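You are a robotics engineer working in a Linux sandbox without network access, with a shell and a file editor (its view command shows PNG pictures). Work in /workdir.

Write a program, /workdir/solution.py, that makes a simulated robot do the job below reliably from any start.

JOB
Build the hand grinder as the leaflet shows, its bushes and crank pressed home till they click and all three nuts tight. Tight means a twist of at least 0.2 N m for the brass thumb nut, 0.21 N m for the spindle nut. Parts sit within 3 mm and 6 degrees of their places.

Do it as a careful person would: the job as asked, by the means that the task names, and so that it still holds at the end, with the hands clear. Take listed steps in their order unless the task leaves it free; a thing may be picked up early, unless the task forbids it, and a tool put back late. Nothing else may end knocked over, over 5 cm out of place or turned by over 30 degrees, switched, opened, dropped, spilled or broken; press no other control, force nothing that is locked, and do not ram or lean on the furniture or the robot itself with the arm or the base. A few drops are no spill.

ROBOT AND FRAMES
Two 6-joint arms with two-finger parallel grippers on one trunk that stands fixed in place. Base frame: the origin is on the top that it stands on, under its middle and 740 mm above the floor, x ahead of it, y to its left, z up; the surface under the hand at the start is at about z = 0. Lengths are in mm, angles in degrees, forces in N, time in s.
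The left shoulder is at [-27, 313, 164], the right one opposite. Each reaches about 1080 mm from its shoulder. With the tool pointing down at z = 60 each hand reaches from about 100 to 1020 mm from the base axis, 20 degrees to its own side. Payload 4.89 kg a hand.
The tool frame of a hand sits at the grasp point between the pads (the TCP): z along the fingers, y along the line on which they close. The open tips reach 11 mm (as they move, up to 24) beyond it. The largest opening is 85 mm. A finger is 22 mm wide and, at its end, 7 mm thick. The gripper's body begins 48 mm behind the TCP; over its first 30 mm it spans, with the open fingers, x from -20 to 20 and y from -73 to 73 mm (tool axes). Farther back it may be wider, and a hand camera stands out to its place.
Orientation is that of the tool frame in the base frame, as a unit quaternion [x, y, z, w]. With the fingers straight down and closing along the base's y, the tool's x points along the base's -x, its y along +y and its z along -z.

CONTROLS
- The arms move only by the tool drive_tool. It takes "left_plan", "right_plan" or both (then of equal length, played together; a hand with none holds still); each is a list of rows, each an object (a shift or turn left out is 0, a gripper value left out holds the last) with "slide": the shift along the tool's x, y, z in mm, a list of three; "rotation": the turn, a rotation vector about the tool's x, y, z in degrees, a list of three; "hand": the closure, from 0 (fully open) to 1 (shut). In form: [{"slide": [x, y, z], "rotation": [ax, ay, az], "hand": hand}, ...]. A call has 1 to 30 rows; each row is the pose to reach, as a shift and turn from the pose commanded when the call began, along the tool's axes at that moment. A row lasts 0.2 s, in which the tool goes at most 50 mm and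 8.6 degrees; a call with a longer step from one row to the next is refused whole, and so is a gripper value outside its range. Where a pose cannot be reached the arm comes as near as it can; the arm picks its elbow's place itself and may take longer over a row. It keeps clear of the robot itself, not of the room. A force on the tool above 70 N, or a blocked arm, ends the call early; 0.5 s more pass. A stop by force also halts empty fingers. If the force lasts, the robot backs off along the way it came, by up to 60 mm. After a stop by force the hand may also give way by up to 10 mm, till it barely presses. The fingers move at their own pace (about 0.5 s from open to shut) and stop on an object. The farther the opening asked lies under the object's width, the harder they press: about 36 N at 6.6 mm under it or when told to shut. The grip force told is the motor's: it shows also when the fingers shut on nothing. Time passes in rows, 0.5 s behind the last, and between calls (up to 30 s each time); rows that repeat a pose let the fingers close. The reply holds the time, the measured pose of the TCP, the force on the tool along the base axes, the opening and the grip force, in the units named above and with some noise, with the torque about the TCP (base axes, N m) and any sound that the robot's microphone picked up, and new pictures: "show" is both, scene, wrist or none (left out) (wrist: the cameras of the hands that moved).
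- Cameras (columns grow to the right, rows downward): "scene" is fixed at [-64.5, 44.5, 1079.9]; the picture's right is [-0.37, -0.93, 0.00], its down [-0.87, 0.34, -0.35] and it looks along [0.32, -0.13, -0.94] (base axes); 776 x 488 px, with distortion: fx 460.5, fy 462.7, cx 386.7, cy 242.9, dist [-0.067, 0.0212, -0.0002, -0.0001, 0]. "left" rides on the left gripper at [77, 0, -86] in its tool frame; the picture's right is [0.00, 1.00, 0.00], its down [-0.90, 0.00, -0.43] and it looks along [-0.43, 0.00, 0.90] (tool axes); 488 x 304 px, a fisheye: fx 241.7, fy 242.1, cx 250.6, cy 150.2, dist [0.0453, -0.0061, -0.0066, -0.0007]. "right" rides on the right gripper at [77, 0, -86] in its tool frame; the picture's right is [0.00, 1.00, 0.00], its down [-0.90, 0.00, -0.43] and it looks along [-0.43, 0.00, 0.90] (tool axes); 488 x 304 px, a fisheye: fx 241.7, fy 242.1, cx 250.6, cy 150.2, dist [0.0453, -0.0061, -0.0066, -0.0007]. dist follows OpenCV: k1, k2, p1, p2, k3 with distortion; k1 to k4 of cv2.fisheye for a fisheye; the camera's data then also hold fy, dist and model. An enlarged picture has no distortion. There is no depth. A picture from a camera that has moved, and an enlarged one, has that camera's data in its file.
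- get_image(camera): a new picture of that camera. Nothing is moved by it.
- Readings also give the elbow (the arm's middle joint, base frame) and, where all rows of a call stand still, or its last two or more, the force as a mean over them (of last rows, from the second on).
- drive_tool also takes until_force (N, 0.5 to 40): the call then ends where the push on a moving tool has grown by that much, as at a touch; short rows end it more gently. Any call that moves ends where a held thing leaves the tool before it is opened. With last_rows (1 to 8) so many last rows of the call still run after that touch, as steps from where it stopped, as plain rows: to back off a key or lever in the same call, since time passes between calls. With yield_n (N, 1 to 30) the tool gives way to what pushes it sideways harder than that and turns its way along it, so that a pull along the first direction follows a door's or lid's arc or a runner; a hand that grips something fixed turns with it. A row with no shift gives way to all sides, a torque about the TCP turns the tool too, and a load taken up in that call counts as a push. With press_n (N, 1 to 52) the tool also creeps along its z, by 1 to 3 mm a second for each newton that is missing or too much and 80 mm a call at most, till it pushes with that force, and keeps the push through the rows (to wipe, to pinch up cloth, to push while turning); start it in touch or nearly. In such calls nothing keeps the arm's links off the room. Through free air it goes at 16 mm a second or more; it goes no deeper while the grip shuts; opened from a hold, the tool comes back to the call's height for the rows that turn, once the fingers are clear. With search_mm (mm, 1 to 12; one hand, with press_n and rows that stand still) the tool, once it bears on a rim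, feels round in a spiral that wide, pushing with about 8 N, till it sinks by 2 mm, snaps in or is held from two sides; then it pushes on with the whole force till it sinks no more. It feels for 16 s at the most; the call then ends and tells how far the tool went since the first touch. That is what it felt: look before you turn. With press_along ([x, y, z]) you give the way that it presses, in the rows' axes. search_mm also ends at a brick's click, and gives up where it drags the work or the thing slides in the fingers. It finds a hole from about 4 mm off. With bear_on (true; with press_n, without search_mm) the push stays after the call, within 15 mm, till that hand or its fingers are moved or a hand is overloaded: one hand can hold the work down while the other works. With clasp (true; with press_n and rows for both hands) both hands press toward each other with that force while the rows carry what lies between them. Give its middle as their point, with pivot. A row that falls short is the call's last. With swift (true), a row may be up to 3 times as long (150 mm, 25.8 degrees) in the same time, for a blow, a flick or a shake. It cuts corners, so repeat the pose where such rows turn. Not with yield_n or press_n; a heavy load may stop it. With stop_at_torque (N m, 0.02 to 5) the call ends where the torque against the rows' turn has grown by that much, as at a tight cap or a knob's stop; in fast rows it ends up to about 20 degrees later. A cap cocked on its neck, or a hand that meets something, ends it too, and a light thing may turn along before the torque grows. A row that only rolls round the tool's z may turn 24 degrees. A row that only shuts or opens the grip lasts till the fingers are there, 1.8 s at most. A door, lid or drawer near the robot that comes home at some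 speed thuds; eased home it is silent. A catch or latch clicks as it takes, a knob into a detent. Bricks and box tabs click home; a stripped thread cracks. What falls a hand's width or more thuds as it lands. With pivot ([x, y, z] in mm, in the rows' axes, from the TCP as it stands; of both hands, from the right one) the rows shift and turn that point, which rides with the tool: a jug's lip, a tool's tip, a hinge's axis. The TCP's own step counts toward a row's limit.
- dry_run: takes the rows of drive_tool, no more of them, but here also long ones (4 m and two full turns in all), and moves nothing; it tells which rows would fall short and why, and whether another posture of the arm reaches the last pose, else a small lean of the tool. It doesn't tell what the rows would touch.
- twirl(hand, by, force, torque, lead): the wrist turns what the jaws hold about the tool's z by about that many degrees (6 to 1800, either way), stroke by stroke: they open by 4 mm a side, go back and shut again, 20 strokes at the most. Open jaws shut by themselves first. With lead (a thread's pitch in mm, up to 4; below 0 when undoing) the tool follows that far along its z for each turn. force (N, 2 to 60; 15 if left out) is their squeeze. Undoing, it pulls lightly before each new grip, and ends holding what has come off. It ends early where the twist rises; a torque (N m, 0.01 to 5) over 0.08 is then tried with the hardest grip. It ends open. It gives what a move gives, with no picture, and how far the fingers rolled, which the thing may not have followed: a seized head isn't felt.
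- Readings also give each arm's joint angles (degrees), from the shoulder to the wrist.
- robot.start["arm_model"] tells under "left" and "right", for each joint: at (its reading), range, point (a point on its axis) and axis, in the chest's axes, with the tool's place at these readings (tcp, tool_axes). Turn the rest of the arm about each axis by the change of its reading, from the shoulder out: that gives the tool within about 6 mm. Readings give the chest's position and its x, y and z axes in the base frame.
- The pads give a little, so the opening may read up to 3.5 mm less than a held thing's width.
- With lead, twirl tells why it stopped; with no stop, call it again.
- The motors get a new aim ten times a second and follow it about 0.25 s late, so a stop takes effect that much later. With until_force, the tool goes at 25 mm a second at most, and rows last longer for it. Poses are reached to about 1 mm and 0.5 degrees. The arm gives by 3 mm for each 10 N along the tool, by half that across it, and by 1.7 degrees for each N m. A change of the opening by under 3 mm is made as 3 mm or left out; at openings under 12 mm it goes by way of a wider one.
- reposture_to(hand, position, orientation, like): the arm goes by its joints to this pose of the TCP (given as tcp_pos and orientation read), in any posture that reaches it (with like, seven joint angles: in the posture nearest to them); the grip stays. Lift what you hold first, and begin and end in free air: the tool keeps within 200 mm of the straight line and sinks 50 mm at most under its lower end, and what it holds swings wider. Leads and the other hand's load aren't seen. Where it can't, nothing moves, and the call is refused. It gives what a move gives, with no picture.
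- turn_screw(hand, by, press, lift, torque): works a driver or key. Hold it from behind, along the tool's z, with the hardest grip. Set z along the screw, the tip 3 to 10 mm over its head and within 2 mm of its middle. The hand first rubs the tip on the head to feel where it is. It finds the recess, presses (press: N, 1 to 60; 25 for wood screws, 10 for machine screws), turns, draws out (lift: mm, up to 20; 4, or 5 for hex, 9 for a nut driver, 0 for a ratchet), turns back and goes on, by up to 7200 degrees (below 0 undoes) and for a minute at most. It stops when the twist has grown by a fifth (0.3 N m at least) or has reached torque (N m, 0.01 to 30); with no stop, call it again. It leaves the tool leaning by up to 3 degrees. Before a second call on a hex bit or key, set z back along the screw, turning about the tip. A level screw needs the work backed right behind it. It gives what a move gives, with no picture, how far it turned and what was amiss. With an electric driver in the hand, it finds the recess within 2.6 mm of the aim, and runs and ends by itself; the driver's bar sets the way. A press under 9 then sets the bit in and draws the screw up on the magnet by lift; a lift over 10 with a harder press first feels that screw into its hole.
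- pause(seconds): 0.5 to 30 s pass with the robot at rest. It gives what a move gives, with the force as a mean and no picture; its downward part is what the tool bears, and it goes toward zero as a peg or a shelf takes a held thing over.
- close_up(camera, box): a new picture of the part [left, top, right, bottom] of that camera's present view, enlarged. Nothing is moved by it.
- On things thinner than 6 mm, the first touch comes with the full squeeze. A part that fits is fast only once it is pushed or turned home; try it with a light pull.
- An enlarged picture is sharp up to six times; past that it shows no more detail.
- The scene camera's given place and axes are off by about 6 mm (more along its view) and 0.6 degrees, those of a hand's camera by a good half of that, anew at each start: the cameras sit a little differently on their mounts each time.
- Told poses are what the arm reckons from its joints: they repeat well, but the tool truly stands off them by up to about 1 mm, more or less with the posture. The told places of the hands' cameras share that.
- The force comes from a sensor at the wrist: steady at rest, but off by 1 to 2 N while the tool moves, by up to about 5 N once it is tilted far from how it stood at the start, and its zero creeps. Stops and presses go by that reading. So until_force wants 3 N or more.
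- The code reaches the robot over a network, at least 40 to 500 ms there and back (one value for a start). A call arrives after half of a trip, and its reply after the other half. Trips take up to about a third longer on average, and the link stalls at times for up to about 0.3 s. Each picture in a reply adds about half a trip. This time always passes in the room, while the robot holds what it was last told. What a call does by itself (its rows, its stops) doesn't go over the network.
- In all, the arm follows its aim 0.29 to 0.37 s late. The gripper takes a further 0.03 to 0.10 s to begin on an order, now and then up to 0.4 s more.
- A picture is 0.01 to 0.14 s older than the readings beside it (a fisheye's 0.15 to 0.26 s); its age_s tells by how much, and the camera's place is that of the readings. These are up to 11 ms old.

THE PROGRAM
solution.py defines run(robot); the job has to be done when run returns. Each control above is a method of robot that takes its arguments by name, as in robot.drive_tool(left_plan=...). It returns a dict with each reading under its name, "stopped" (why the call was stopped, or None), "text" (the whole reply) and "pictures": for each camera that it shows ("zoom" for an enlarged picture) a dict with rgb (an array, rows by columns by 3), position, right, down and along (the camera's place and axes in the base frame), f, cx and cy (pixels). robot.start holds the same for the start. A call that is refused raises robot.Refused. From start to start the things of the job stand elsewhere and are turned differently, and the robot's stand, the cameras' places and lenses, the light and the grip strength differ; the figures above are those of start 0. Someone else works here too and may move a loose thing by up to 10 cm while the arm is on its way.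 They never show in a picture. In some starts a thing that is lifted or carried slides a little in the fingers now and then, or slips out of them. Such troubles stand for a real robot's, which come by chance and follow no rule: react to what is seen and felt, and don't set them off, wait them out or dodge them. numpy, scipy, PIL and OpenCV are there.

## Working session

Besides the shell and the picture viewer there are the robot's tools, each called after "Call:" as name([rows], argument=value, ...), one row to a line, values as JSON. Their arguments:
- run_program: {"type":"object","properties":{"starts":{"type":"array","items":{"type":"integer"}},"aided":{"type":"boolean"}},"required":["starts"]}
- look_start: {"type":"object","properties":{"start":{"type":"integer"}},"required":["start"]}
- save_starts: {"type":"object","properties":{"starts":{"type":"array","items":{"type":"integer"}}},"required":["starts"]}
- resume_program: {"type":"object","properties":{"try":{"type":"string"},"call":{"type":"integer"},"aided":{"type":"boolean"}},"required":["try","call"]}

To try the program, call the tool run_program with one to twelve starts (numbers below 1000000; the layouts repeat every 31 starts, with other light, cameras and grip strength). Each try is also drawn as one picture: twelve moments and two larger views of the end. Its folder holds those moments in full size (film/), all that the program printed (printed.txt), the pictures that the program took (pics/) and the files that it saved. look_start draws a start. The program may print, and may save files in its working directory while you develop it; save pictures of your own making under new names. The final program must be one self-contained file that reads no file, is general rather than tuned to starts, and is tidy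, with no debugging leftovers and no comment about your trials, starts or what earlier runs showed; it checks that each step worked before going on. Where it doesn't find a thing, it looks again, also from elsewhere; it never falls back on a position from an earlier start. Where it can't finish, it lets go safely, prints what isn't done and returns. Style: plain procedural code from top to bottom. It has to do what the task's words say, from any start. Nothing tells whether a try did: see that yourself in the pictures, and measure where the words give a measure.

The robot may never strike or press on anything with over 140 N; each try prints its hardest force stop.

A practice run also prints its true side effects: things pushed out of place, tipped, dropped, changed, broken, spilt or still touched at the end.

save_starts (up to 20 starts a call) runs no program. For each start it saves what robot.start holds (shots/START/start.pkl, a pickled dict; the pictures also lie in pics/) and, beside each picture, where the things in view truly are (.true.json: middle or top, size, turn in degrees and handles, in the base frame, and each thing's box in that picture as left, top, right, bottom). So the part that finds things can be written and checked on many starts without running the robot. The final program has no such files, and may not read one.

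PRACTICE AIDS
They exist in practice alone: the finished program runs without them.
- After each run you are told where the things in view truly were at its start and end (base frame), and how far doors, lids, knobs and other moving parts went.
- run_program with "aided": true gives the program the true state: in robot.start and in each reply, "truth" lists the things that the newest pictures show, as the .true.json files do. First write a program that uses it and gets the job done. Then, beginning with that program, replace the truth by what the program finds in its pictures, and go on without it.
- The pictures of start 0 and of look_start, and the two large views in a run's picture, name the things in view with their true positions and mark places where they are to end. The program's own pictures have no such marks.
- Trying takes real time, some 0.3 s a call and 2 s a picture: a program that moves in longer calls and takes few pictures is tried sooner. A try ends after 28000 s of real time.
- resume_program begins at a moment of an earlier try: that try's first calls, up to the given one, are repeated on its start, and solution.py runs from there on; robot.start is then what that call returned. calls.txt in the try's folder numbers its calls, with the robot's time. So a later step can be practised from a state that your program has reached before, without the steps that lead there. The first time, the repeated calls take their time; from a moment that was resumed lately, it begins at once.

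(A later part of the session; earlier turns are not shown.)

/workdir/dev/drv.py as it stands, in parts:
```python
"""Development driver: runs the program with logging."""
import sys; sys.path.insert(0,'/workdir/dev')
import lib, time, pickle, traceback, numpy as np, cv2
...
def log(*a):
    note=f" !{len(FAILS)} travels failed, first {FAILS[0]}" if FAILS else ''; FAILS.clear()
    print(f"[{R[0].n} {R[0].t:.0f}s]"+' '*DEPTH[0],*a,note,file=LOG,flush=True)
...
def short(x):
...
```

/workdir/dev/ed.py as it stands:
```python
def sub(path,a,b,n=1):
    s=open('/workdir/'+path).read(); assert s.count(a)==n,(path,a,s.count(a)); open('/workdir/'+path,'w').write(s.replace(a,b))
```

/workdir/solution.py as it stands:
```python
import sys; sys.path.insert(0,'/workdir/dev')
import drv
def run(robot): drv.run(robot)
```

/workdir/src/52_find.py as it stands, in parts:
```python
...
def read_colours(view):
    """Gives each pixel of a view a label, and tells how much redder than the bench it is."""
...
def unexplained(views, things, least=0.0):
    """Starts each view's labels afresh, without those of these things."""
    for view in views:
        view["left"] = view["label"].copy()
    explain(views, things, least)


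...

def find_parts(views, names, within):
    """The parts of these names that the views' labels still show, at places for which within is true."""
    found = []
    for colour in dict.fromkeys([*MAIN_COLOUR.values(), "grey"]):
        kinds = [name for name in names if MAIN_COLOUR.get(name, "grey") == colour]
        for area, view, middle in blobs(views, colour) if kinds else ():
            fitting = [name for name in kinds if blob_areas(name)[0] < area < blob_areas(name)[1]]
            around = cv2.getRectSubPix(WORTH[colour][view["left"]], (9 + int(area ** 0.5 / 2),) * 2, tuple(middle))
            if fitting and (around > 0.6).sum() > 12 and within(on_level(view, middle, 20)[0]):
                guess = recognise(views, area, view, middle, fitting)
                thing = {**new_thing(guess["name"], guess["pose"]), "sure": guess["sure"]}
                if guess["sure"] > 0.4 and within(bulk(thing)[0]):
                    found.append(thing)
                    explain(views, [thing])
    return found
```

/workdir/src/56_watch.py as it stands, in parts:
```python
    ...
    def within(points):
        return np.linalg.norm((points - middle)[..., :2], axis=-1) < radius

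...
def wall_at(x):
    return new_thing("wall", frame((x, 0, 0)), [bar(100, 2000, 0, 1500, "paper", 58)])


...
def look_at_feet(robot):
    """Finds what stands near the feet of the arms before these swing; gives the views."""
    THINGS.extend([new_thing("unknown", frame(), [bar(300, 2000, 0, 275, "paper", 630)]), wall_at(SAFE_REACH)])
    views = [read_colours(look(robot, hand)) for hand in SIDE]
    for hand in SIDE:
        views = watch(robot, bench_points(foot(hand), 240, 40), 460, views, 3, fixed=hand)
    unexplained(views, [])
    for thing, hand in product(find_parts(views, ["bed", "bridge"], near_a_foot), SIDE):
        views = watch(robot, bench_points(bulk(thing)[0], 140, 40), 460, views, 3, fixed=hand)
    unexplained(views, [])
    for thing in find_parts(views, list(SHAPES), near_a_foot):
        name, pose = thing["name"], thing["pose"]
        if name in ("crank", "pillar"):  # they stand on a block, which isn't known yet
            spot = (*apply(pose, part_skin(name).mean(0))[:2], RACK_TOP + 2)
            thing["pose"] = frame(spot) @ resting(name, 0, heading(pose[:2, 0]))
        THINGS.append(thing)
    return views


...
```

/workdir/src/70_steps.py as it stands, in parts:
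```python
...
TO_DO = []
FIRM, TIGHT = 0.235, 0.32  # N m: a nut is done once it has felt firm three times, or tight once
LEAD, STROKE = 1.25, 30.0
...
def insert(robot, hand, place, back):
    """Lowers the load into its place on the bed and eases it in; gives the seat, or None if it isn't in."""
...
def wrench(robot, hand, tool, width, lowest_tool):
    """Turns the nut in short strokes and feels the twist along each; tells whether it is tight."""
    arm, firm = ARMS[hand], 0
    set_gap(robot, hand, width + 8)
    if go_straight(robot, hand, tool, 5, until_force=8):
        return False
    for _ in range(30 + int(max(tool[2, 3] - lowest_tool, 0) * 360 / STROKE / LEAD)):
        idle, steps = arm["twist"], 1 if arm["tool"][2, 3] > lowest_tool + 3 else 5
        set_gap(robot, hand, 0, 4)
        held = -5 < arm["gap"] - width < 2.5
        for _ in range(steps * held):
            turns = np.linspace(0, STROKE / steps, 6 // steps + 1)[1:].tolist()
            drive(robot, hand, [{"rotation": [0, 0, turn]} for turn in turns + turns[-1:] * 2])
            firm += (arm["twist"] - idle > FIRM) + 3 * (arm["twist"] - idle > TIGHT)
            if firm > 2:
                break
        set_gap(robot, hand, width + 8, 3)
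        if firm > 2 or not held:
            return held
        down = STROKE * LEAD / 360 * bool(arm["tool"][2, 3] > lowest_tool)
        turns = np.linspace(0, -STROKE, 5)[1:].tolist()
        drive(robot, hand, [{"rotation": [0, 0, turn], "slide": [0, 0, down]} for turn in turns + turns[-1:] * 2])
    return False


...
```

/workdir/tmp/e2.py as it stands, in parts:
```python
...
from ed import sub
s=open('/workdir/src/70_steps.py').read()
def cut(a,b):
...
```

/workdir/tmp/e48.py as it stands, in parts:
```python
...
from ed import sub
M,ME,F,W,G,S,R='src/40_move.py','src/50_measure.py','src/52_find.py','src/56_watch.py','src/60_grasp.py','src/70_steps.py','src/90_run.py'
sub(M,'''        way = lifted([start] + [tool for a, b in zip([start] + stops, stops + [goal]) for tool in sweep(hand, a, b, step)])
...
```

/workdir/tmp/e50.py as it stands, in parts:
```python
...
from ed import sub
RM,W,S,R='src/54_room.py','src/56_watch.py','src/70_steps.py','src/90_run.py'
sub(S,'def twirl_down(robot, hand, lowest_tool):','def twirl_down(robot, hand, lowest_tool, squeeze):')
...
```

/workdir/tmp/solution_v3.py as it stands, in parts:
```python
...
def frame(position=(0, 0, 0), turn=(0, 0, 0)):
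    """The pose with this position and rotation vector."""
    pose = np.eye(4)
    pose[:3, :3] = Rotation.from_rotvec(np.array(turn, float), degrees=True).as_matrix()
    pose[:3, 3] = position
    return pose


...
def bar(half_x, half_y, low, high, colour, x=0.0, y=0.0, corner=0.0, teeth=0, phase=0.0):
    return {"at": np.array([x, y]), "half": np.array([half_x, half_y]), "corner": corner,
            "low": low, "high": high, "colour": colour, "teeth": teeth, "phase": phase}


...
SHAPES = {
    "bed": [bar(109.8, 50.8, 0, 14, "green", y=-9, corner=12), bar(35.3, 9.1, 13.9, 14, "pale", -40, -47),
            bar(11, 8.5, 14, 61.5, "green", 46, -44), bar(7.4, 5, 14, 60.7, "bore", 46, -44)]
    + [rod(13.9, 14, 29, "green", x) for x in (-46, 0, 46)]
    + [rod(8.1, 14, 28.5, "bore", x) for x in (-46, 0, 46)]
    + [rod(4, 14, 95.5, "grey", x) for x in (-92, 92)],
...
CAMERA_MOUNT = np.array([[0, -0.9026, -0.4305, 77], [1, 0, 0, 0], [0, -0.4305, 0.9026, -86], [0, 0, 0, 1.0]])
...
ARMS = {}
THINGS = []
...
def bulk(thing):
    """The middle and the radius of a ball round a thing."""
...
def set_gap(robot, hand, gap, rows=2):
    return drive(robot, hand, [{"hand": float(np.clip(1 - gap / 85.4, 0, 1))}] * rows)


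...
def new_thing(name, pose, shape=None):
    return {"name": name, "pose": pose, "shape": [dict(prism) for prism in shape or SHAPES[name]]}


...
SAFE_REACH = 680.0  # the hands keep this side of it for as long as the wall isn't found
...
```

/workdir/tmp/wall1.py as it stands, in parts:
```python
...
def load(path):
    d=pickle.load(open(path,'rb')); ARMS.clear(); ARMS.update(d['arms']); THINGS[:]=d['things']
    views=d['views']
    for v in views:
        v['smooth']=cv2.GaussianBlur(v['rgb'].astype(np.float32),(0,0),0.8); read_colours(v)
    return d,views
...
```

```bash
cd /workdir; cat > dev/e60.py <<'E'
import sys; sys.path.insert(0,'/workdir/dev')
from ed import sub
sub('src/52_find.py','''def find_parts(views, names, within):
    """The parts of these names that the views' labels still show, at places for which within is true."""''',
'''def find_parts(views, names, within, sure=0.4):
    """The parts of these names that the views' labels still show so surely, at places for which within is true."""''')
sub('src/52_find.py','''if guess["sure"] > 0.4 and within(bulk(thing)[0]):''','''if guess["sure"] > sure and within(bulk(thing)[0]):''')
sub('src/56_watch.py','''    for thing in find_parts(views, list(SHAPES), near_a_foot):''','''    for thing in find_parts(views, ["crank"], near_a_foot, 0.2) + find_parts(views, list(SHAPES), near_a_foot):''')
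sub('src/70_steps.py','''FIRM, TIGHT = 0.235, 0.32  # N m: a nut is done once it has felt firm three times, or tight once''',
'''FIRM, TIGHT = 0.235, 0.32  # N m: a nut is turned till it feels tight once or firm six times; three times will do''')
sub('src/70_steps.py','''            firm += (arm["twist"] - idle > FIRM) + 3 * (arm["twist"] - idle > TIGHT)
            if firm > 2:
                break
        set_gap(robot, hand, width + 8, 3)
        if firm > 2 or not held:
            return held
''','''            firm += (arm["twist"] - idle > FIRM) + 6 * (arm["twist"] - idle > TIGHT)
            if firm >= 6:
                break
        set_gap(robot, hand, width + 8, 3)
        if firm >= 6 or not held:
            return held
''')
sub('src/70_steps.py','''"slide": [0, 0, down]} for turn in turns + turns[-1:] * 2])
    return False
''','''"slide": [0, 0, down]} for turn in turns + turns[-1:] * 2])
    return firm >= 3
''')
E
python dev/e60.py; cat src/*.py > tmp/solution_v4.py; diff tmp/solution_v3.py tmp/solution_v4.py; awk 'length>120' tmp/solution_v4.py
cat > dev/t_feet3.py <<'E'
import sys; sys.path.insert(0,'/workdir/dev')
import lib, pickle, numpy as np, cv2, glob, re
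from lib import *
from drv import short
for run in sorted(glob.glob('runs/05[0-9]_start*')):
    ss=sorted(glob.glob(run+'/s*.pkl'),key=lambda f:int(re.findall(r's(\d+)\.pkl',f)[0]))
    try: n=int(re.search(r'look_at_feet -> (\d+)views',open(run+'/log.txt').read())[1])
    except Exception: continue
    if not ss: continue
    d=pickle.load(open(ss[0],'rb'))
    ARMS.update(d['arms'])
    for a in ARMS.values(): a['woods']=[]
    vs=d['views'][:n]
    for v in vs:
        v['smooth']=cv2.GaussianBlur(v['rgb'].astype(np.float32),(0,0),0.8); v['pose']=v['tool']@CAMERA_MOUNT; v['slack']=4; read_colours(v)
    THINGS[:]=[new_thing("unknown", frame(), [bar(300, 2000, 0, 275, "paper", 630)]), wall_at(SAFE_REACH)]
    unexplained(vs,[])
    f=find_parts(vs,['crank'],near_a_foot,0.2)
    print(run[5:],int(run.split('start')[1])%31,short(f),'| true',[t['centre'] for t in d['truth'] if 'crank' in t['name']][:1],flush=True)
E
timeout 500 python dev/t_feet3.py
```

```text
1169,1170c1169,1170
< def find_parts(views, names, within):
<     """The parts of these names that the views' labels still show, at places for which within is true."""
---
> def find_parts(views, names, within, sure=0.4):
>     """The parts of these names that the views' labels still show so surely, at places for which within is true."""
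1180c1180
<                 if guess["sure"] > 0.4 and within(bulk(thing)[0]):
---
>                 if guess["sure"] > sure and within(bulk(thing)[0]):
1457c1457
<     for thing in find_parts(views, list(SHAPES), near_a_foot):
---
>     for thing in find_parts(views, ["crank"], near_a_foot, 0.2) + find_parts(views, list(SHAPES), near_a_foot):
1825c1825
< FIRM, TIGHT = 0.235, 0.32  # N m: a nut is done once it has felt firm three times, or tight once
---
> FIRM, TIGHT = 0.235, 0.32  # N m: a nut is turned till it feels tight once or firm six times; three times will do
2167,2168c2167,2168
<             firm += (arm["twist"] - idle > FIRM) + 3 * (arm["twist"] - idle > TIGHT)
<             if firm > 2:
---
>             firm += (arm["twist"] - idle > FIRM) + 6 * (arm["twist"] - idle > TIGHT)
>             if firm >= 6:
2171c2171
<         if firm > 2 or not held:
---
>         if firm >= 6 or not held:
2176c2176
<     return False
---
>     return firm >= 3
052_start143 19 [] | true []
052_start22 22 [crank(245.3,680.5,22.9 t141.0 y-72)s0.51] | true []
052_start24 24 [] | true []
052_start26 26 [crank(391.6,-329.9,-0.0 t0.0 y-85)s0.79] | true []
052_start27 27 [crank(199.7,643.7,-0.0 t0.0 y-35)s0.57] | true []
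052_start29 29 [] | true []
052_start51 20 [crank(390.4,-369.5,22.9 t141.0 y-92)s0.63] | true []
052_start52 21 [crank(371.3,-338.0,-0.0 t0.0 y-87)s0.76] | true []
052_start54 23 [crank(391.4,-367.9,0.0 t0.0 y-88)s0.79] | true []
052_start55 24 [] | true []
052_start56 25 [crank(217.8,-365.2,22.9 t141.0 y-115)s0.71] | true []
052_start58 27 [crank(198.4,642.5,-0.0 t0.0 y-35)s0.56 crank(403.5,-500.1,22.9 t141.0 y117)s0.50 crank(399.2,-443.6,0.0 t0.0 y-80)s0.23] | true []
059_start157 2 [crank(265.3,207.5,-0.0 t0.0 y-135)s0.58] | true []
059_start168 13 [crank(244.1,683.7,22.9 t141.0 y-85)s0.41] | true []
059_start177 22 [crank(243.6,682.8,22.9 t141.0 y-80)s0.45] | true []
059_start179 24 [] | true []
059_start180 25 [crank(217.8,-359.4,22.9 t141.0 y-112)s0.70] | true []
059_start181 26 [] | true []
059_start182 27 [crank(213.7,642.3,0.0 t0.0 y-160)s0.56 crank(394.5,-455.6,22.9 t141.0 y-95)s0.66] | true []
059_start183 28 [] | true []
059_start184 29 [] | true []
059_start185 30 [crank(265.3,699.3,-0.0 t0.0 y-155)s0.57 crank(399.2,-373.6,22.9 t141.0 y-80)s0.55] | true []
059_start210 24 [] | true []
059_start211 25 [crank(216.6,-351.7,22.9 t141.0 y-110)s0.34] | true []
```

```bash
cd /workdir; cp tmp/solution_v4.py solution.py; python -c "import ast;ast.parse(open('solution.py').read());print('ok')"
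```

```text
ok
```

Call:
run_program(starts=[237,238,239,240,241,242,243,244,245,246,247,248], aided=false)

```text
start 237: the program ran to its end; ended at 2026 s after 816 calls; force stops 0; side effects: none; picture: runs/060_start237/film.png
truly, at the start (base frame, mm): grinder bed middle [246.0, -22.0, 49.0], turned 80.0 degrees; drive gear middle [69.0, 113.0, 46.0], turned -87.0 degrees; double gear middle [509.0, 233.0, 34.0], turned -13.0 degrees; pinion spindle middle [216.0, 189.0, 56.0], turned 34.0 degrees; spacer pillar middle [374.0, -211.0, 50.0], turned -87.0 degrees; spacer pillar middle [377.0, -266.0, 50.0], turned -87.0 degrees; bridge bar middle [390.0, -56.0, 5.0], turned -94.0 degrees; steel flange middle [459.0, -11.0, 4.0], turned 19.0 degrees; small grindstone middle [495.0, -418.0, 8.0], turned 66.0 degrees; steel flange middle [289.0, -274.0, 4.0], turned 107.0 degrees; tool rest middle [287.0, -558.0, 42.0], turned 14.0 degrees; bronze bush middle [302.0, 217.0, 11.0], turned -41.0 degrees; bronze bush middle [171.0, 124.0, 11.0], turned 175.0 degrees; bronze bush middle [127.0, 227.0, 11.0], turned 7.0 degrees; brass thumb nut middle [450.0, -264.0, 7.0], turned -10.0 degrees; brass thumb nut middle [123.0, -279.0, 7.0], turned -4.0 degrees
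truly, at the end (base frame, mm): grinder bed middle [245.0, -22.0, 49.0], turned 80.0 degrees; drive gear middle [228.0, -65.0, 66.0], turned 91.0 degrees; double gear middle [236.0, -20.0, 54.0], turned -122.0 degrees; pinion spindle middle [244.0, 25.0, 76.0], turned -80.0 degrees; spacer pillar middle [252.0, 70.0, 43.0], turned -31.0 degrees; spacer pillar middle [220.0, -110.0, 43.0], turned -52.0 degrees; bridge bar middle [236.0, -20.0, 76.0], turned -100.0 degrees; steel flange middle [244.0, 25.0, 87.0], turned 2.0 degrees; small grindstone middle [245.0, 25.0, 99.0], turned 92.0 degrees; steel flange middle [244.0, 25.0, 111.0], turned 104.0 degrees; tool rest middle [287.0, 18.0, 57.0], turned 80.0 degrees; bronze bush middle [236.0, -20.0, 27.0], turned -81.0 degrees; bronze bush middle [244.0, 25.0, 27.0], turned 119.0 degrees; bronze bush middle [228.0, -65.0, 27.0], turned 170.0 degrees; brass thumb nut middle [220.0, -111.0, 88.0], turned -6.0 degrees; brass thumb nut middle [252.0, 70.0, 88.0], turned -2.0 degrees
The bush isn't in its place yet.
The grinder is built.

start 238: the program ran to its end; ended at 2175 s after 945 calls; force stops 0; side effects: none; picture: runs/060_start238/film.png
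truly, at the start (base frame, mm): grinder bed middle [225.0, 108.0, 49.0], turned -96.0 degrees; drive gear middle [271.0, 412.0, 46.0], turned 98.0 degrees; double gear middle [99.0, 187.0, 34.0], turned 17.0 degrees; pinion spindle middle [423.0, 298.0, 56.0], turned -132.0 degrees; spacer pillar middle [364.0, -171.0, 50.0], turned -88.0 degrees; spacer pillar middle [366.0, -226.0, 50.0], turned -88.0 degrees; bridge bar middle [382.0, -17.0, 5.0], turned -72.0 degrees; steel flange middle [41.0, -91.0, 4.0], turned 118.0 degrees; small grindstone middle [238.0, -299.0, 8.0], turned -154.0 degrees; steel flange middle [154.0, -181.0, 4.0], turned -91.0 degrees; tool rest middle [289.0, -220.0, 42.0], turned 37.0 degrees; bronze bush middle [110.0, 296.0, 11.0], turned -90.0 degrees; bronze bush middle [161.0, 310.0, 11.0], turned 141.0 degrees; bronze bush middle [327.0, 138.0, 11.0], turned -35.0 degrees; brass thumb nut middle [99.0, 2.0, 7.0], turned 179.0 degrees; brass thumb nut middle [104.0, -276.0, 7.0], turned -130.0 degrees
truly, at the end (base frame, mm): grinder bed middle [224.0, 108.0, 49.0], turned -96.0 degrees; drive gear middle [238.0, 153.0, 66.0], turned -43.0 degrees; double gear middle [233.0, 107.0, 54.0], turned 70.0 degrees; pinion spindle middle [228.0, 62.0, 76.0], turned 85.0 degrees; spacer pillar middle [223.0, 16.0, 43.0], turned -80.0 degrees; spacer pillar middle [243.0, 199.0, 43.0], turned -39.0 degrees; bridge bar middle [234.0, 108.0, 76.0], turned -96.0 degrees; small grindstone middle [228.0, 62.0, 99.0], turned -159.0 degrees; steel flange middle [228.0, 62.0, 111.0], turned -154.0 degrees; tool rest middle [185.0, 66.0, 57.0], turned -97.0 degrees; bronze bush middle [238.0, 153.0, 27.0], turned -97.0 degrees; bronze bush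 middle [233.0, 107.0, 27.0], turned -151.0 degrees; bronze bush middle [228.0, 62.0, 27.0], turned -25.0 degrees; brass thumb nut middle [223.0, 16.0, 88.0], turned 126.0 degrees; brass thumb nut middle [243.0, 199.0, 88.0], turned -106.0 degrees; spindle nut middle [228.0, 62.0, 122.0], turned -53.0 degrees
The bush has slipped out of the fingers.
The bush isn't in its place yet.
The tool rest has slipped out of the fingers.
The tool rest isn't in its place yet.
The grinder is built.

start 239: the program ran to its end; ended at 2225 s after 1044 calls; force stops 0; side effects: none; picture: runs/060_start239/film.png
truly, at the start (base frame, mm): grinder bed middle [311.0, -48.0, 49.0], turned -94.0 degrees; drive gear middle [355.0, 377.0, 46.0], turned 26.0 degrees; double gear middle [490.0, 256.0, 34.0], turned -150.0 degrees; pinion spindle middle [109.0, 118.0, 56.0], turned 67.0 degrees; spacer pillar middle [450.0, -260.0, 50.0], turned -87.0 degrees; spacer pillar middle [453.0, -315.0, 50.0], turned -87.0 degrees; bridge bar middle [420.0, -92.0, 5.0], turned -91.0 degrees; steel flange middle [52.0, -196.0, 4.0], turned -80.0 degrees; small grindstone middle [156.0, -101.0, 8.0], turned 101.0 degrees; steel flange middle [181.0, -231.0, 4.0], turned -103.0 degrees; tool rest middle [292.0, -217.0, 42.0], turned 27.0 degrees; bronze bush middle [479.0, -109.0, 11.0], turned -40.0 degrees; bronze bush middle [190.0, 245.0, 11.0], turned 125.0 degrees; bronze bush middle [230.0, 166.0, 11.0], turned 164.0 degrees; brass thumb nut middle [257.0, -463.0, 7.0], turned -36.0 degrees; brass thumb nut middle [361.0, -248.0, 7.0], turned -177.0 degrees
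truly, at the end (base frame, mm): grinder bed middle [311.0, -48.0, 49.0], turned -95.0 degrees; drive gear middle [323.0, -3.0, 66.0], turned -178.0 degrees; double gear middle [320.0, -49.0, 54.0], turned -55.0 degrees; pinion spindle middle [316.0, -95.0, 76.0], turned -9.0 degrees; spacer pillar middle [327.0, 43.0, 43.0], turned -91.0 degrees; spacer pillar middle [313.0, -140.0, 43.0], turned -31.0 degrees; bridge bar middle [320.0, -48.0, 76.0], turned -94.0 degrees; steel flange middle [316.0, -95.0, 111.0], turned -106.0 degrees; small grindstone middle [316.0, -95.0, 99.0], turned 60.0 degrees; tool rest middle [272.0, -91.0, 57.0], turned 85.0 degrees; bronze bush middle [316.0, -95.0, 27.0], turned -14.0 degrees; bronze bush middle [320.0, -49.0, 27.0], turned 146.0 degrees; brass thumb nut middle [327.0, 43.0, 88.0], turned 6.0 degrees; brass thumb nut middle [313.0, -140.0, 88.0], turned -168.0 degrees; spindle nut middle [316.0, -95.0, 122.0], turned 100.0 degrees; hand crank middle [325.0, 17.0, 126.0], turned -96.0 degrees
The drive gear has slipped out of the fingers.
The drive gear isn't in its place yet.
The bridge isn't in its place yet.
The bridge isn't in its place yet.
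The stone has slipped out of the fingers.
The stone isn't in its place yet.
The spindle nut has slipped out of the fingers.
The spindle nut isn't in its place yet.
The crank has slipped out of the fingers.
The crank isn't in its place yet.
The grinder is built.

start 240: the program ran to its end; ended at 2115 s after 1024 calls; force stops 0; side effects: none; picture: runs/060_start240/film.png
truly, at the start (base frame, mm): grinder bed middle [153.0, 99.0, 49.0], turned -113.0 degrees; drive gear middle [419.0, 399.0, 46.0], turned 71.0 degrees; double gear middle [323.0, 89.0, 34.0], turned 100.0 degrees; pinion spindle middle [286.0, 286.0, 56.0], turned -77.0 degrees; spacer pillar middle [390.0, -200.0, 50.0], turned -90.0 degrees; spacer pillar middle [390.0, -255.0, 50.0], turned -90.0 degrees; bridge bar middle [298.0, -100.0, 5.0], turned -80.0 degrees; steel flange middle [564.0, -291.0, 4.0], turned -16.0 degrees; small grindstone middle [512.0, -410.0, 8.0], turned 150.0 degrees; steel flange middle [220.0, -259.0, 4.0], turned -4.0 degrees; tool rest middle [316.0, -502.0, 42.0], turned -70.0 degrees; bronze bush middle [73.0, 285.0, 11.0], turned -122.0 degrees; bronze bush middle [278.0, 162.0, 11.0], turned -143.0 degrees; bronze bush middle [501.0, 311.0, 11.0], turned -153.0 degrees; brass thumb nut middle [69.0, -96.0, 7.0], turned 27.0 degrees; brass thumb nut middle [156.0, -225.0, 7.0], turned -15.0 degrees
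truly, at the end (base frame, mm): grinder bed middle [152.0, 100.0, 49.0], turned -112.0 degrees; drive gear middle [177.0, 139.0, 66.0], turned -178.0 degrees; double gear middle [160.0, 96.0, 54.0], turned -61.0 degrees; pinion spindle middle [142.0, 54.0, 76.0], turned -105.0 degrees; spacer pillar middle [125.0, 11.0, 43.0], turned -126.0 degrees; spacer pillar middle [195.0, 181.0, 43.0], turned -38.0 degrees; bridge bar middle [160.0, 96.0, 76.0], turned -112.0 degrees; steel flange middle [142.0, 54.0, 111.0], turned 107.0 degrees; small grindstone middle [142.0, 54.0, 99.0], turned -72.0 degrees; steel flange middle [142.0, 54.0, 87.0], turned 13.0 degrees; tool rest middle [102.0, 71.0, 57.0], turned -112.0 degrees; bronze bush middle [143.0, 54.0, 27.0], turned -180.0 degrees; bronze bush middle [177.0, 139.0, 27.0], turned -43.0 degrees; brass thumb nut middle [125.0, 11.0, 88.0], turned -40.0 degrees; brass thumb nut middle [195.0, 182.0, 88.0], turned -3.0 degrees; spindle nut middle [142.0, 54.0, 122.0], turned 145.0 degrees
The bush isn't in its place yet.
The grinder is built.

start 241: the program ran to its end; ended at 2012 s after 955 calls; force stops 0; side effects: none; picture: runs/060_start241/film.png
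truly, at the start (base frame, mm): grinder bed middle [282.0, 293.0, 49.0], turned -89.0 degrees; drive gear middle [555.0, 456.0, 46.0], turned 75.0 degrees; double gear middle [298.0, 571.0, 34.0], turned -175.0 degrees; pinion spindle middle [189.0, 495.0, 56.0], turned -38.0 degrees; spacer pillar middle [457.0, -45.0, 50.0], turned -96.0 degrees; spacer pillar middle [451.0, -100.0, 50.0], turned -96.0 degrees; bridge bar middle [414.0, 117.0, 5.0], turned 118.0 degrees; steel flange middle [337.0, -229.0, 4.0], turned -105.0 degrees; small grindstone middle [250.0, -76.0, 8.0], turned 67.0 degrees; steel flange middle [613.0, -142.0, 4.0], turned 37.0 degrees; tool rest middle [124.0, -3.0, 42.0], turned -98.0 degrees; bronze bush middle [160.0, 175.0, 11.0], turned -64.0 degrees; bronze bush middle [98.0, 136.0, 11.0], turned 84.0 degrees; bronze bush middle [446.0, 263.0, 11.0], turned -66.0 degrees; brass thumb nut middle [368.0, -161.0, 7.0], turned -99.0 degrees; brass thumb nut middle [270.0, -169.0, 7.0], turned -34.0 degrees
truly, at the end (base frame, mm): grinder bed middle [265.0, 285.0, 49.0], turned -101.0 degrees; drive gear middle [283.0, 328.0, 66.0], turned 81.0 degrees; double gear middle [274.0, 283.0, 54.0], turned -50.0 degrees; pinion spindle middle [265.0, 238.0, 76.0], turned 59.0 degrees; spacer pillar middle [256.0, 192.0, 43.0], turned -93.0 degrees; bridge bar middle [274.0, 283.0, 76.0], turned -101.0 degrees; small grindstone middle [264.0, 238.0, 99.0], turned -150.0 degrees; steel flange middle [264.0, 238.0, 111.0], turned 75.0 degrees; tool rest middle [222.0, 246.0, 57.0], turned -101.0 degrees; bronze bush middle [274.0, 283.0, 27.0], turned -3.0 degrees; brass thumb nut middle [292.0, 373.0, 88.0], turned -112.0 degrees; brass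 thumb nut middle [256.0, 193.0, 88.0], turned -32.0 degrees; spindle nut middle [265.0, 238.0, 122.0], turned -115.0 degrees; hand crank middle [287.0, 347.0, 126.0], turned -103.0 degrees; peg block middle [446.0, -145.0, 18.0], turned -96.0 degrees; regulator knob middle [255.0, 895.0, 10.0], turned -90.0 degrees
The flange isn't in its place yet.
The grinder is built.

start 242: the program ran to its end; ended at 2156 s after 1064 calls; force stops 0; side effects: none; picture: runs/060_start242/film.png
truly, at the start (base frame, mm): grinder bed middle [186.0, 0.0, 49.0], turned -90.0 degrees; drive gear middle [282.0, 290.0, 46.0], turned 16.0 degrees; double gear middle [-16.0, 203.0, 34.0], turned -132.0 degrees; pinion spindle middle [332.0, 120.0, 56.0], turned 170.0 degrees; spacer pillar middle [302.0, -216.0, 50.0], turned -119.0 degrees; spacer pillar middle [276.0, -265.0, 50.0], turned -119.0 degrees; bridge bar middle [355.0, -33.0, 5.0], turned -89.0 degrees; steel flange middle [397.0, -288.0, 4.0], turned -175.0 degrees; small grindstone middle [410.0, -417.0, 8.0], turned 135.0 degrees; steel flange middle [77.0, -84.0, 4.0], turned -82.0 degrees; tool rest middle [299.0, -41.0, 42.0], turned 147.0 degrees; bronze bush middle [54.0, 74.0, 11.0], turned 169.0 degrees; bronze bush middle [103.0, 145.0, 11.0], turned 115.0 degrees; bronze bush middle [173.0, 322.0, 11.0], turned 173.0 degrees; brass thumb nut middle [-3.0, -104.0, 7.0], turned -78.0 degrees; brass thumb nut middle [66.0, -208.0, 7.0], turned 30.0 degrees
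truly, at the end (base frame, mm): grinder bed middle [185.0, 0.0, 49.0], turned -90.0 degrees; drive gear middle [194.0, 46.0, 66.0], turned 161.0 degrees; double gear middle [195.0, 0.0, 54.0], turned 138.0 degrees; pinion spindle middle [194.0, -46.0, 76.0], turned -152.0 degrees; spacer pillar middle [194.0, -92.0, 43.0], turned -120.0 degrees; spacer pillar middle [194.0, 92.0, 43.0], turned -75.0 degrees; bridge bar middle [195.0, 0.0, 76.0], turned -90.0 degrees; steel flange middle [194.0, -46.0, 111.0], turned -64.0 degrees; small grindstone middle [194.0, -46.0, 99.0], turned -69.0 degrees; tool rest middle [150.0, -46.0, 57.0], turned 90.0 degrees; bronze bush middle [194.0, 46.0, 27.0], turned 159.0 degrees; brass thumb nut middle [195.0, -92.0, 88.0], turned -139.0 degrees; brass thumb nut middle [194.0, 92.0, 88.0], turned 29.0 degrees; spindle nut middle [194.0, -46.0, 122.0], turned 82.0 degrees; hand crank middle [195.0, 65.0, 126.0], turned -92.0 degrees; peg block middle [254.0, -304.0, 18.0], turned -119.0 degrees
The double gear has slipped out of the fingers.
The double gear isn't in its place yet.
The double gear isn't in its place yet.
The grinder is built.

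start 243: the program ran to its end; ended at 2216 s after 894 calls; force stops 0; side effects: none; picture: runs/060_start243/film.png
truly, at the start (base frame, mm): grinder bed middle [238.0, -28.0, 49.0], turned -85.0 degrees; drive gear middle [320.0, 413.0, 46.0], turned -96.0 degrees; double gear middle [269.0, 177.0, 31.0], turned -69.0 degrees; pinion spindle middle [165.0, 335.0, 56.0], turned -9.0 degrees; spacer pillar middle [376.0, -161.0, 50.0], turned -86.0 degrees; spacer pillar middle [379.0, -216.0, 50.0], turned -86.0 degrees; bridge bar middle [348.0, 2.0, 5.0], turned -87.0 degrees; steel flange middle [124.0, -30.0, 4.0], turned -165.0 degrees; small grindstone middle [85.0, -120.0, 8.0], turned -39.0 degrees; steel flange middle [588.0, -249.0, 4.0], turned 37.0 degrees; tool rest middle [409.0, -436.0, 42.0], turned -65.0 degrees; bronze bush middle [401.0, -43.0, 11.0], turned 65.0 degrees; bronze bush middle [542.0, 298.0, 11.0], turned -1.0 degrees; bronze bush middle [213.0, 179.0, 11.0], turned -100.0 degrees; brass thumb nut middle [216.0, -225.0, 7.0], turned -124.0 degrees; brass thumb nut middle [171.0, -377.0, 7.0], turned 115.0 degrees
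truly, at the end (base frame, mm): grinder bed middle [237.0, -28.0, 49.0], turned -85.0 degrees; drive gear middle [243.0, 19.0, 66.0], turned 75.0 degrees; double gear middle [247.0, -27.0, 54.0], turned -140.0 degrees; pinion spindle middle [250.0, -73.0, 76.0], turned -65.0 degrees; spacer pillar middle [254.0, -119.0, 43.0], turned -40.0 degrees; spacer pillar middle [239.0, 65.0, 43.0], turned -54.0 degrees; bridge bar middle [247.0, -27.0, 76.0], turned -85.0 degrees; steel flange middle [250.0, -73.0, 87.0], turned -139.0 degrees; small grindstone middle [250.0, -73.0, 99.0], turned -58.0 degrees; steel flange middle [250.0, -73.0, 111.0], turned -13.0 degrees; tool rest middle [206.0, -76.0, 57.0], turned -85.0 degrees; bronze bush middle [246.0, -27.0, 27.0], turned 99.0 degrees; bronze bush middle [243.0, 19.0, 27.0], turned 5.0 degrees; bronze bush middle [250.0, -73.0, 27.0], turned -141.0 degrees; brass thumb nut middle [254.0, -119.0, 88.0], turned -149.0 degrees; brass thumb nut middle [239.0, 65.0, 88.0], turned 103.0 degrees
The tool rest isn't in its place yet.
The tool rest isn't in its place yet.
The grinder is built.

start 244: the program ran to its end; ended at 2004 s after 928 calls; force stops 0; side effects: none; picture: runs/060_start244/film.png
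truly, at the start (base frame, mm): grinder bed middle [89.0, -138.0, 49.0], turned 177.0 degrees; drive gear middle [282.0, 78.0, 46.0], turned 142.0 degrees; double gear middle [167.0, 134.0, 34.0], turned 92.0 degrees; pinion spindle middle [232.0, -246.0, 56.0], turned 47.0 degrees; spacer pillar middle [390.0, -300.0, 50.0], turned -90.0 degrees; spacer pillar middle [390.0, -355.0, 50.0], turned -90.0 degrees; bridge bar middle [384.0, -74.0, 5.0], turned -93.0 degrees; steel flange middle [302.0, -183.0, 4.0], turned -98.0 degrees; small grindstone middle [231.0, -388.0, 8.0], turned 60.0 degrees; steel flange middle [207.0, -535.0, 4.0], turned -15.0 degrees; tool rest middle [471.0, -485.0, 42.0], turned 26.0 degrees; bronze bush middle [168.0, 322.0, 11.0], turned 133.0 degrees; bronze bush middle [262.0, 240.0, 11.0], turned -151.0 degrees; bronze bush middle [206.0, -50.0, 11.0], turned 66.0 degrees; brass thumb nut middle [325.0, -127.0, 7.0], turned -113.0 degrees; brass thumb nut middle [367.0, -573.0, 7.0], turned 39.0 degrees
truly, at the end (base frame, mm): grinder bed middle [89.0, -139.0, 49.0], turned 177.0 degrees; drive gear middle [134.0, -150.0, 66.0], turned -7.0 degrees; double gear middle [88.0, -148.0, 54.0], turned -116.0 degrees; pinion spindle middle [42.0, -146.0, 76.0], turned 151.0 degrees; spacer pillar middle [180.0, -152.0, 43.0], turned -129.0 degrees; spacer pillar middle [-3.0, -144.0, 43.0], turned -3.0 degrees; bridge bar middle [89.0, -148.0, 76.0], turned 177.0 degrees; steel flange middle [42.0, -146.0, 87.0], turned -11.0 degrees; small grindstone middle [42.0, -146.0, 99.0], turned -168.0 degrees; steel flange middle [42.0, -146.0, 111.0], turned -138.0 degrees; tool rest middle [44.0, -102.0, 57.0], turned 177.0 degrees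; bronze bush middle [134.0, -150.0, 27.0], turned 9.0 degrees; bronze bush middle [88.0, -148.0, 27.0], turned 157.0 degrees; bronze bush middle [42.0, -145.0, 27.0], turned 64.0 degrees; brass thumb nut middle [-3.0, -143.0, 88.0], turned -149.0 degrees; brass thumb nut middle [180.0, -152.0, 88.0], turned 140.0 degrees
The pinion isn't in its place yet.
The drive gear has slipped out of the fingers.
The drive gear isn't in its place yet.
The grinder is built.

start 245: the program ran to its end; ended at 1725 s after 910 calls; force stops 0; side effects: none; picture: runs/060_start245/film.png
truly, at the start (base frame, mm): grinder bed middle [276.0, -48.0, 49.0], turned -84.0 degrees; drive gear middle [540.0, 319.0, 46.0], turned -162.0 degrees; double gear middle [160.0, 283.0, 34.0], turned -130.0 degrees; pinion spindle middle [116.0, 77.0, 56.0], turned 111.0 degrees; spacer pillar middle [413.0, -221.0, 50.0], turned -87.0 degrees; spacer pillar middle [416.0, -276.0, 50.0], turned -87.0 degrees; bridge bar middle [432.0, 13.0, 5.0], turned -95.0 degrees; steel flange middle [385.0, -140.0, 4.0], turned -103.0 degrees; small grindstone middle [588.0, -337.0, 8.0], turned 102.0 degrees; steel flange middle [267.0, -214.0, 4.0], turned 13.0 degrees; tool rest middle [478.0, -152.0, 42.0], turned 11.0 degrees; bronze bush middle [476.0, 241.0, 11.0], turned 94.0 degrees; bronze bush middle [221.0, 109.0, 11.0], turned -32.0 degrees; bronze bush middle [265.0, 164.0, 11.0], turned -118.0 degrees; brass thumb nut middle [153.0, -81.0, 7.0], turned -19.0 degrees; brass thumb nut middle [191.0, -418.0, 7.0], turned 142.0 degrees
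truly, at the end (base frame, mm): grinder bed middle [257.0, -88.0, 54.0], turned -19.0 degrees; drive gear middle [540.0, 319.0, 46.0], turned -162.0 degrees; double gear middle [160.0, 283.0, 34.0], turned -130.0 degrees; pinion spindle middle [116.0, 77.0, 56.0], turned 111.0 degrees; spacer pillar middle [413.0, -221.0, 50.0], turned -87.0 degrees; spacer pillar middle [416.0, -276.0, 50.0], turned -87.0 degrees; bridge bar middle [433.0, 15.0, 5.0], turned -94.0 degrees; steel flange middle [407.0, -137.0, 4.0], turned -126.0 degrees; small grindstone middle [588.0, -337.0, 8.0], turned 102.0 degrees; steel flange middle [267.0, -225.0, 4.0], turned 19.0 degrees; tool rest middle [478.0, -152.0, 42.0], turned 11.0 degrees; bronze bush middle [216.0, -64.0, 36.0], turned 42.0 degrees; bronze bush middle [302.0, -94.0, 30.0], turned 25.0 degrees; bronze bush middle [259.0, -79.0, 32.0], turned -20.0 degrees; brass thumb nut middle [139.0, -74.0, 7.0], turned -19.0 degrees; brass thumb nut middle [191.0, -418.0, 7.0], turned 142.0 degrees
The bush has slipped out of the fingers.
The bush isn't in its place yet.
The bush has slipped out of the fingers.
The bush isn't in its place yet.
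The bush isn't in its place yet.
The bush isn't in its place yet.
The bush has slipped out of the fingers.
The bush isn't in its place yet.
The bush has slipped out of the fingers.
The bush isn't in its place yet.
The bush has slipped out of the fingers.
The bush isn't in its place yet.
The bush isn't in its place yet.
The bush has slipped out of the fingers.
The bush isn't in its place yet.
The bush has slipped out of the fingers.
The bush isn't in its place yet.
The bush has slipped out of the fingers.
The bush isn't in its place yet.
The bush has slipped out of the fingers.
The bush isn't in its place yet.
The bush has slipped out of the fingers.
The bush isn't in its place yet.
The bush has slipped out of the fingers.
The bush isn't in its place yet.
The bush has slipped out of the fingers.
The bush isn't in its place yet.
The bush has slipped out of the fingers.
The bush isn't in its place yet.
The bush has slipped out of the fingers.
The bush isn't in its place yet.
The bush has slipped out of the fingers.
The bush isn't in its place yet.
The bush has slipped out of the fingers.
The bush isn't in its place yet.
The bush has slipped out of the fingers.
The bush isn't in its place yet.
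The bush has slipped out of the fingers.
The bush isn't in its place yet.
Stopped: the bush doesn't go into its place. Not done: bush, pinion, double gear, pillar, pillar, drive gear, bridge, thumb nut, thumb nut, flange, stone, flange, spindle nut, tool rest, crank.

start 246: the program ran to its end; ended at 2181 s after 973 calls; force stops 0; side effects: none; picture: runs/060_start246/film.png
truly, at the start (base frame, mm): grinder bed middle [286.0, 0.0, 49.0], turned -90.0 degrees; drive gear middle [124.0, 160.0, 46.0], turned 14.0 degrees; double gear middle [470.0, 248.0, 31.0], turned -174.0 degrees; pinion spindle middle [288.0, 191.0, 56.0], turned 157.0 degrees; spacer pillar middle [446.0, -157.0, 50.0], turned -95.0 degrees; spacer pillar middle [441.0, -212.0, 50.0], turned -95.0 degrees; bridge bar middle [429.0, -2.0, 5.0], turned -104.0 degrees; steel flange middle [332.0, -233.0, 4.0], turned 15.0 degrees; small grindstone middle [321.0, -406.0, 8.0], turned -18.0 degrees; steel flange middle [162.0, -179.0, 4.0], turned 161.0 degrees; tool rest middle [302.0, -163.0, 42.0], turned 153.0 degrees; bronze bush middle [173.0, -91.0, 11.0], turned 63.0 degrees; bronze bush middle [201.0, 63.0, 11.0], turned -116.0 degrees; bronze bush middle [528.0, 298.0, 11.0], turned -171.0 degrees; brass thumb nut middle [154.0, -363.0, 7.0], turned -103.0 degrees; brass thumb nut middle [198.0, 1.0, 7.0], turned -71.0 degrees
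truly, at the end (base frame, mm): grinder bed middle [285.0, 0.0, 49.0], turned -90.0 degrees; drive gear middle [294.0, 46.0, 66.0], turned -58.0 degrees; double gear middle [295.0, 0.0, 54.0], turned -159.0 degrees; pinion spindle middle [294.0, -46.0, 76.0], turned -91.0 degrees; spacer pillar middle [294.0, -92.0, 43.0], turned -124.0 degrees; spacer pillar middle [295.0, 92.0, 43.0], turned -64.0 degrees; bridge bar middle [294.0, 0.0, 76.0], turned -90.0 degrees; steel flange middle [294.0, -46.0, 111.0], turned -61.0 degrees; small grindstone middle [294.0, -46.0, 99.0], turned 131.0 degrees; steel flange middle [294.0, -45.0, 87.0], turned -6.0 degrees; tool rest middle [250.0, -46.0, 57.0], turned 90.0 degrees; bronze bush middle [294.0, 0.0, 27.0], turned 62.0 degrees; bronze bush middle [294.0, -46.0, 27.0], turned -161.0 degrees; bronze bush middle [294.0, 46.0, 27.0], turned 97.0 degrees; brass thumb nut middle [294.0, 92.0, 88.0], turned 121.0 degrees; brass thumb nut middle [294.0, -92.0, 88.0], turned -147.0 degrees
The bush isn't in its place yet.
The thumb nut isn't in its place yet.
The thumb nut isn't in its place yet.
The thumb nut isn't in its place yet.
The spindle nut has slipped out of the fingers.
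The spindle nut isn't in its place yet.
The grinder is built.

start 247: the program ran to its end; ended at 1961 s after 713 calls; force stops 0; side effects: none; picture: runs/060_start247/film.png
truly, at the start (base frame, mm): grinder bed middle [314.0, -41.0, 49.0], turned -96.0 degrees; drive gear middle [330.0, 260.0, 46.0], turned 150.0 degrees; double gear middle [511.0, 222.0, 31.0], turned 7.0 degrees; pinion spindle middle [177.0, 37.0, 56.0], turned 51.0 degrees; spacer pillar middle [383.0, -222.0, 50.0], turned -84.0 degrees; spacer pillar middle [389.0, -277.0, 50.0], turned -84.0 degrees; bridge bar middle [445.0, -52.0, 5.0], turned -91.0 degrees; steel flange middle [417.0, -509.0, 4.0], turned 121.0 degrees; small grindstone middle [174.0, -244.0, 8.0], turned 75.0 degrees; steel flange middle [209.0, -45.0, 4.0], turned -83.0 degrees; tool rest middle [554.0, -437.0, 42.0], turned 159.0 degrees; bronze bush middle [211.0, 171.0, 11.0], turned 96.0 degrees; bronze bush middle [270.0, 161.0, 11.0], turned -68.0 degrees; bronze bush middle [355.0, 445.0, 11.0], turned 122.0 degrees; brass thumb nut middle [265.0, -392.0, 7.0], turned -177.0 degrees; brass thumb nut middle [208.0, -99.0, 7.0], turned -61.0 degrees
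truly, at the end (base frame, mm): grinder bed middle [313.0, -41.0, 49.0], turned -97.0 degrees; drive gear middle [327.0, 3.0, 66.0], turned -69.0 degrees; double gear middle [323.0, -42.0, 54.0], turned -128.0 degrees; spacer pillar middle [312.0, -133.0, 43.0], turned -120.0 degrees; spacer pillar middle [332.0, 49.0, 43.0], turned -45.0 degrees; bridge bar middle [322.0, -43.0, 76.0], turned -96.0 degrees; steel flange middle [317.0, -88.0, 111.0], turned -84.0 degrees; small grindstone middle [317.0, -88.0, 99.0], turned 81.0 degrees; steel flange middle [317.0, -88.0, 87.0], turned 44.0 degrees; tool rest middle [273.0, -83.0, 57.0], turned 83.0 degrees; bronze bush middle [322.0, -42.0, 27.0], turned 75.0 degrees; bronze bush middle [317.0, -88.0, 27.0], turned -91.0 degrees; bronze bush middle [327.0, 3.0, 27.0], turned 40.0 degrees; brass thumb nut middle [333.0, 49.0, 88.0], turned -170.0 degrees; brass thumb nut middle [312.0, -134.0, 88.0], turned -113.0 degrees; spindle nut middle [317.0, -88.0, 122.0], turned -179.0 degrees
The grinder is built.

start 248: the program ran to its end; ended at 1831 s after 824 calls; force stops 0; side effects: none; picture: runs/060_start248/film.png
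truly, at the start (base frame, mm): grinder bed middle [183.0, -56.0, 49.0], turned -39.0 degrees; drive gear middle [492.0, 325.0, 46.0], turned -107.0 degrees; double gear middle [424.0, 228.0, 31.0], turned 98.0 degrees; pinion spindle middle [138.0, 141.0, 56.0], turned -151.0 degrees; spacer pillar middle [369.0, -212.0, 50.0], turned -95.0 degrees; spacer pillar middle [364.0, -267.0, 50.0], turned -95.0 degrees; bridge bar middle [401.0, -52.0, 5.0], turned -83.0 degrees; steel flange middle [95.0, -240.0, 4.0], turned 23.0 degrees; small grindstone middle [201.0, -385.0, 8.0], turned 163.0 degrees; steel flange middle [166.0, -491.0, 4.0], turned 168.0 degrees; tool rest middle [573.0, -434.0, 42.0], turned -68.0 degrees; bronze bush middle [193.0, 125.0, 11.0], turned -21.0 degrees; bronze bush middle [232.0, 198.0, 11.0], turned 125.0 degrees; bronze bush middle [215.0, 286.0, 11.0], turned -158.0 degrees; brass thumb nut middle [250.0, -217.0, 7.0], turned -86.0 degrees; brass thumb nut middle [439.0, -410.0, 7.0], turned 80.0 degrees
truly, at the end (base frame, mm): grinder bed middle [183.0, -56.0, 49.0], turned -38.0 degrees; drive gear middle [152.0, -21.0, 66.0], turned 66.0 degrees; double gear middle [189.0, -49.0, 54.0], turned 35.0 degrees; pinion spindle middle [225.0, -78.0, 76.0], turned 148.0 degrees; spacer pillar middle [261.0, -106.0, 43.0], turned -103.0 degrees; spacer pillar middle [116.0, 8.0, 43.0], turned -74.0 degrees; bridge bar middle [189.0, -49.0, 76.0], turned -38.0 degrees; steel flange middle [225.0, -78.0, 87.0], turned 14.0 degrees; small grindstone middle [225.0, -78.0, 99.0], turned -132.0 degrees; steel flange middle [225.0, -78.0, 111.0], turned -157.0 degrees; tool rest middle [198.0, -112.0, 57.0], turned -39.0 degrees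; bronze bush middle [225.0, -78.0, 27.0], turned -14.0 degrees; bronze bush middle [189.0, -49.0, 27.0], turned 102.0 degrees; bronze bush middle [153.0, -21.0, 27.0], turned 150.0 degrees; brass thumb nut middle [261.0, -106.0, 88.0], turned -108.0 degrees; brass thumb nut middle [116.0, 8.0, 88.0], turned 114.0 degrees
The grinder is built.
```

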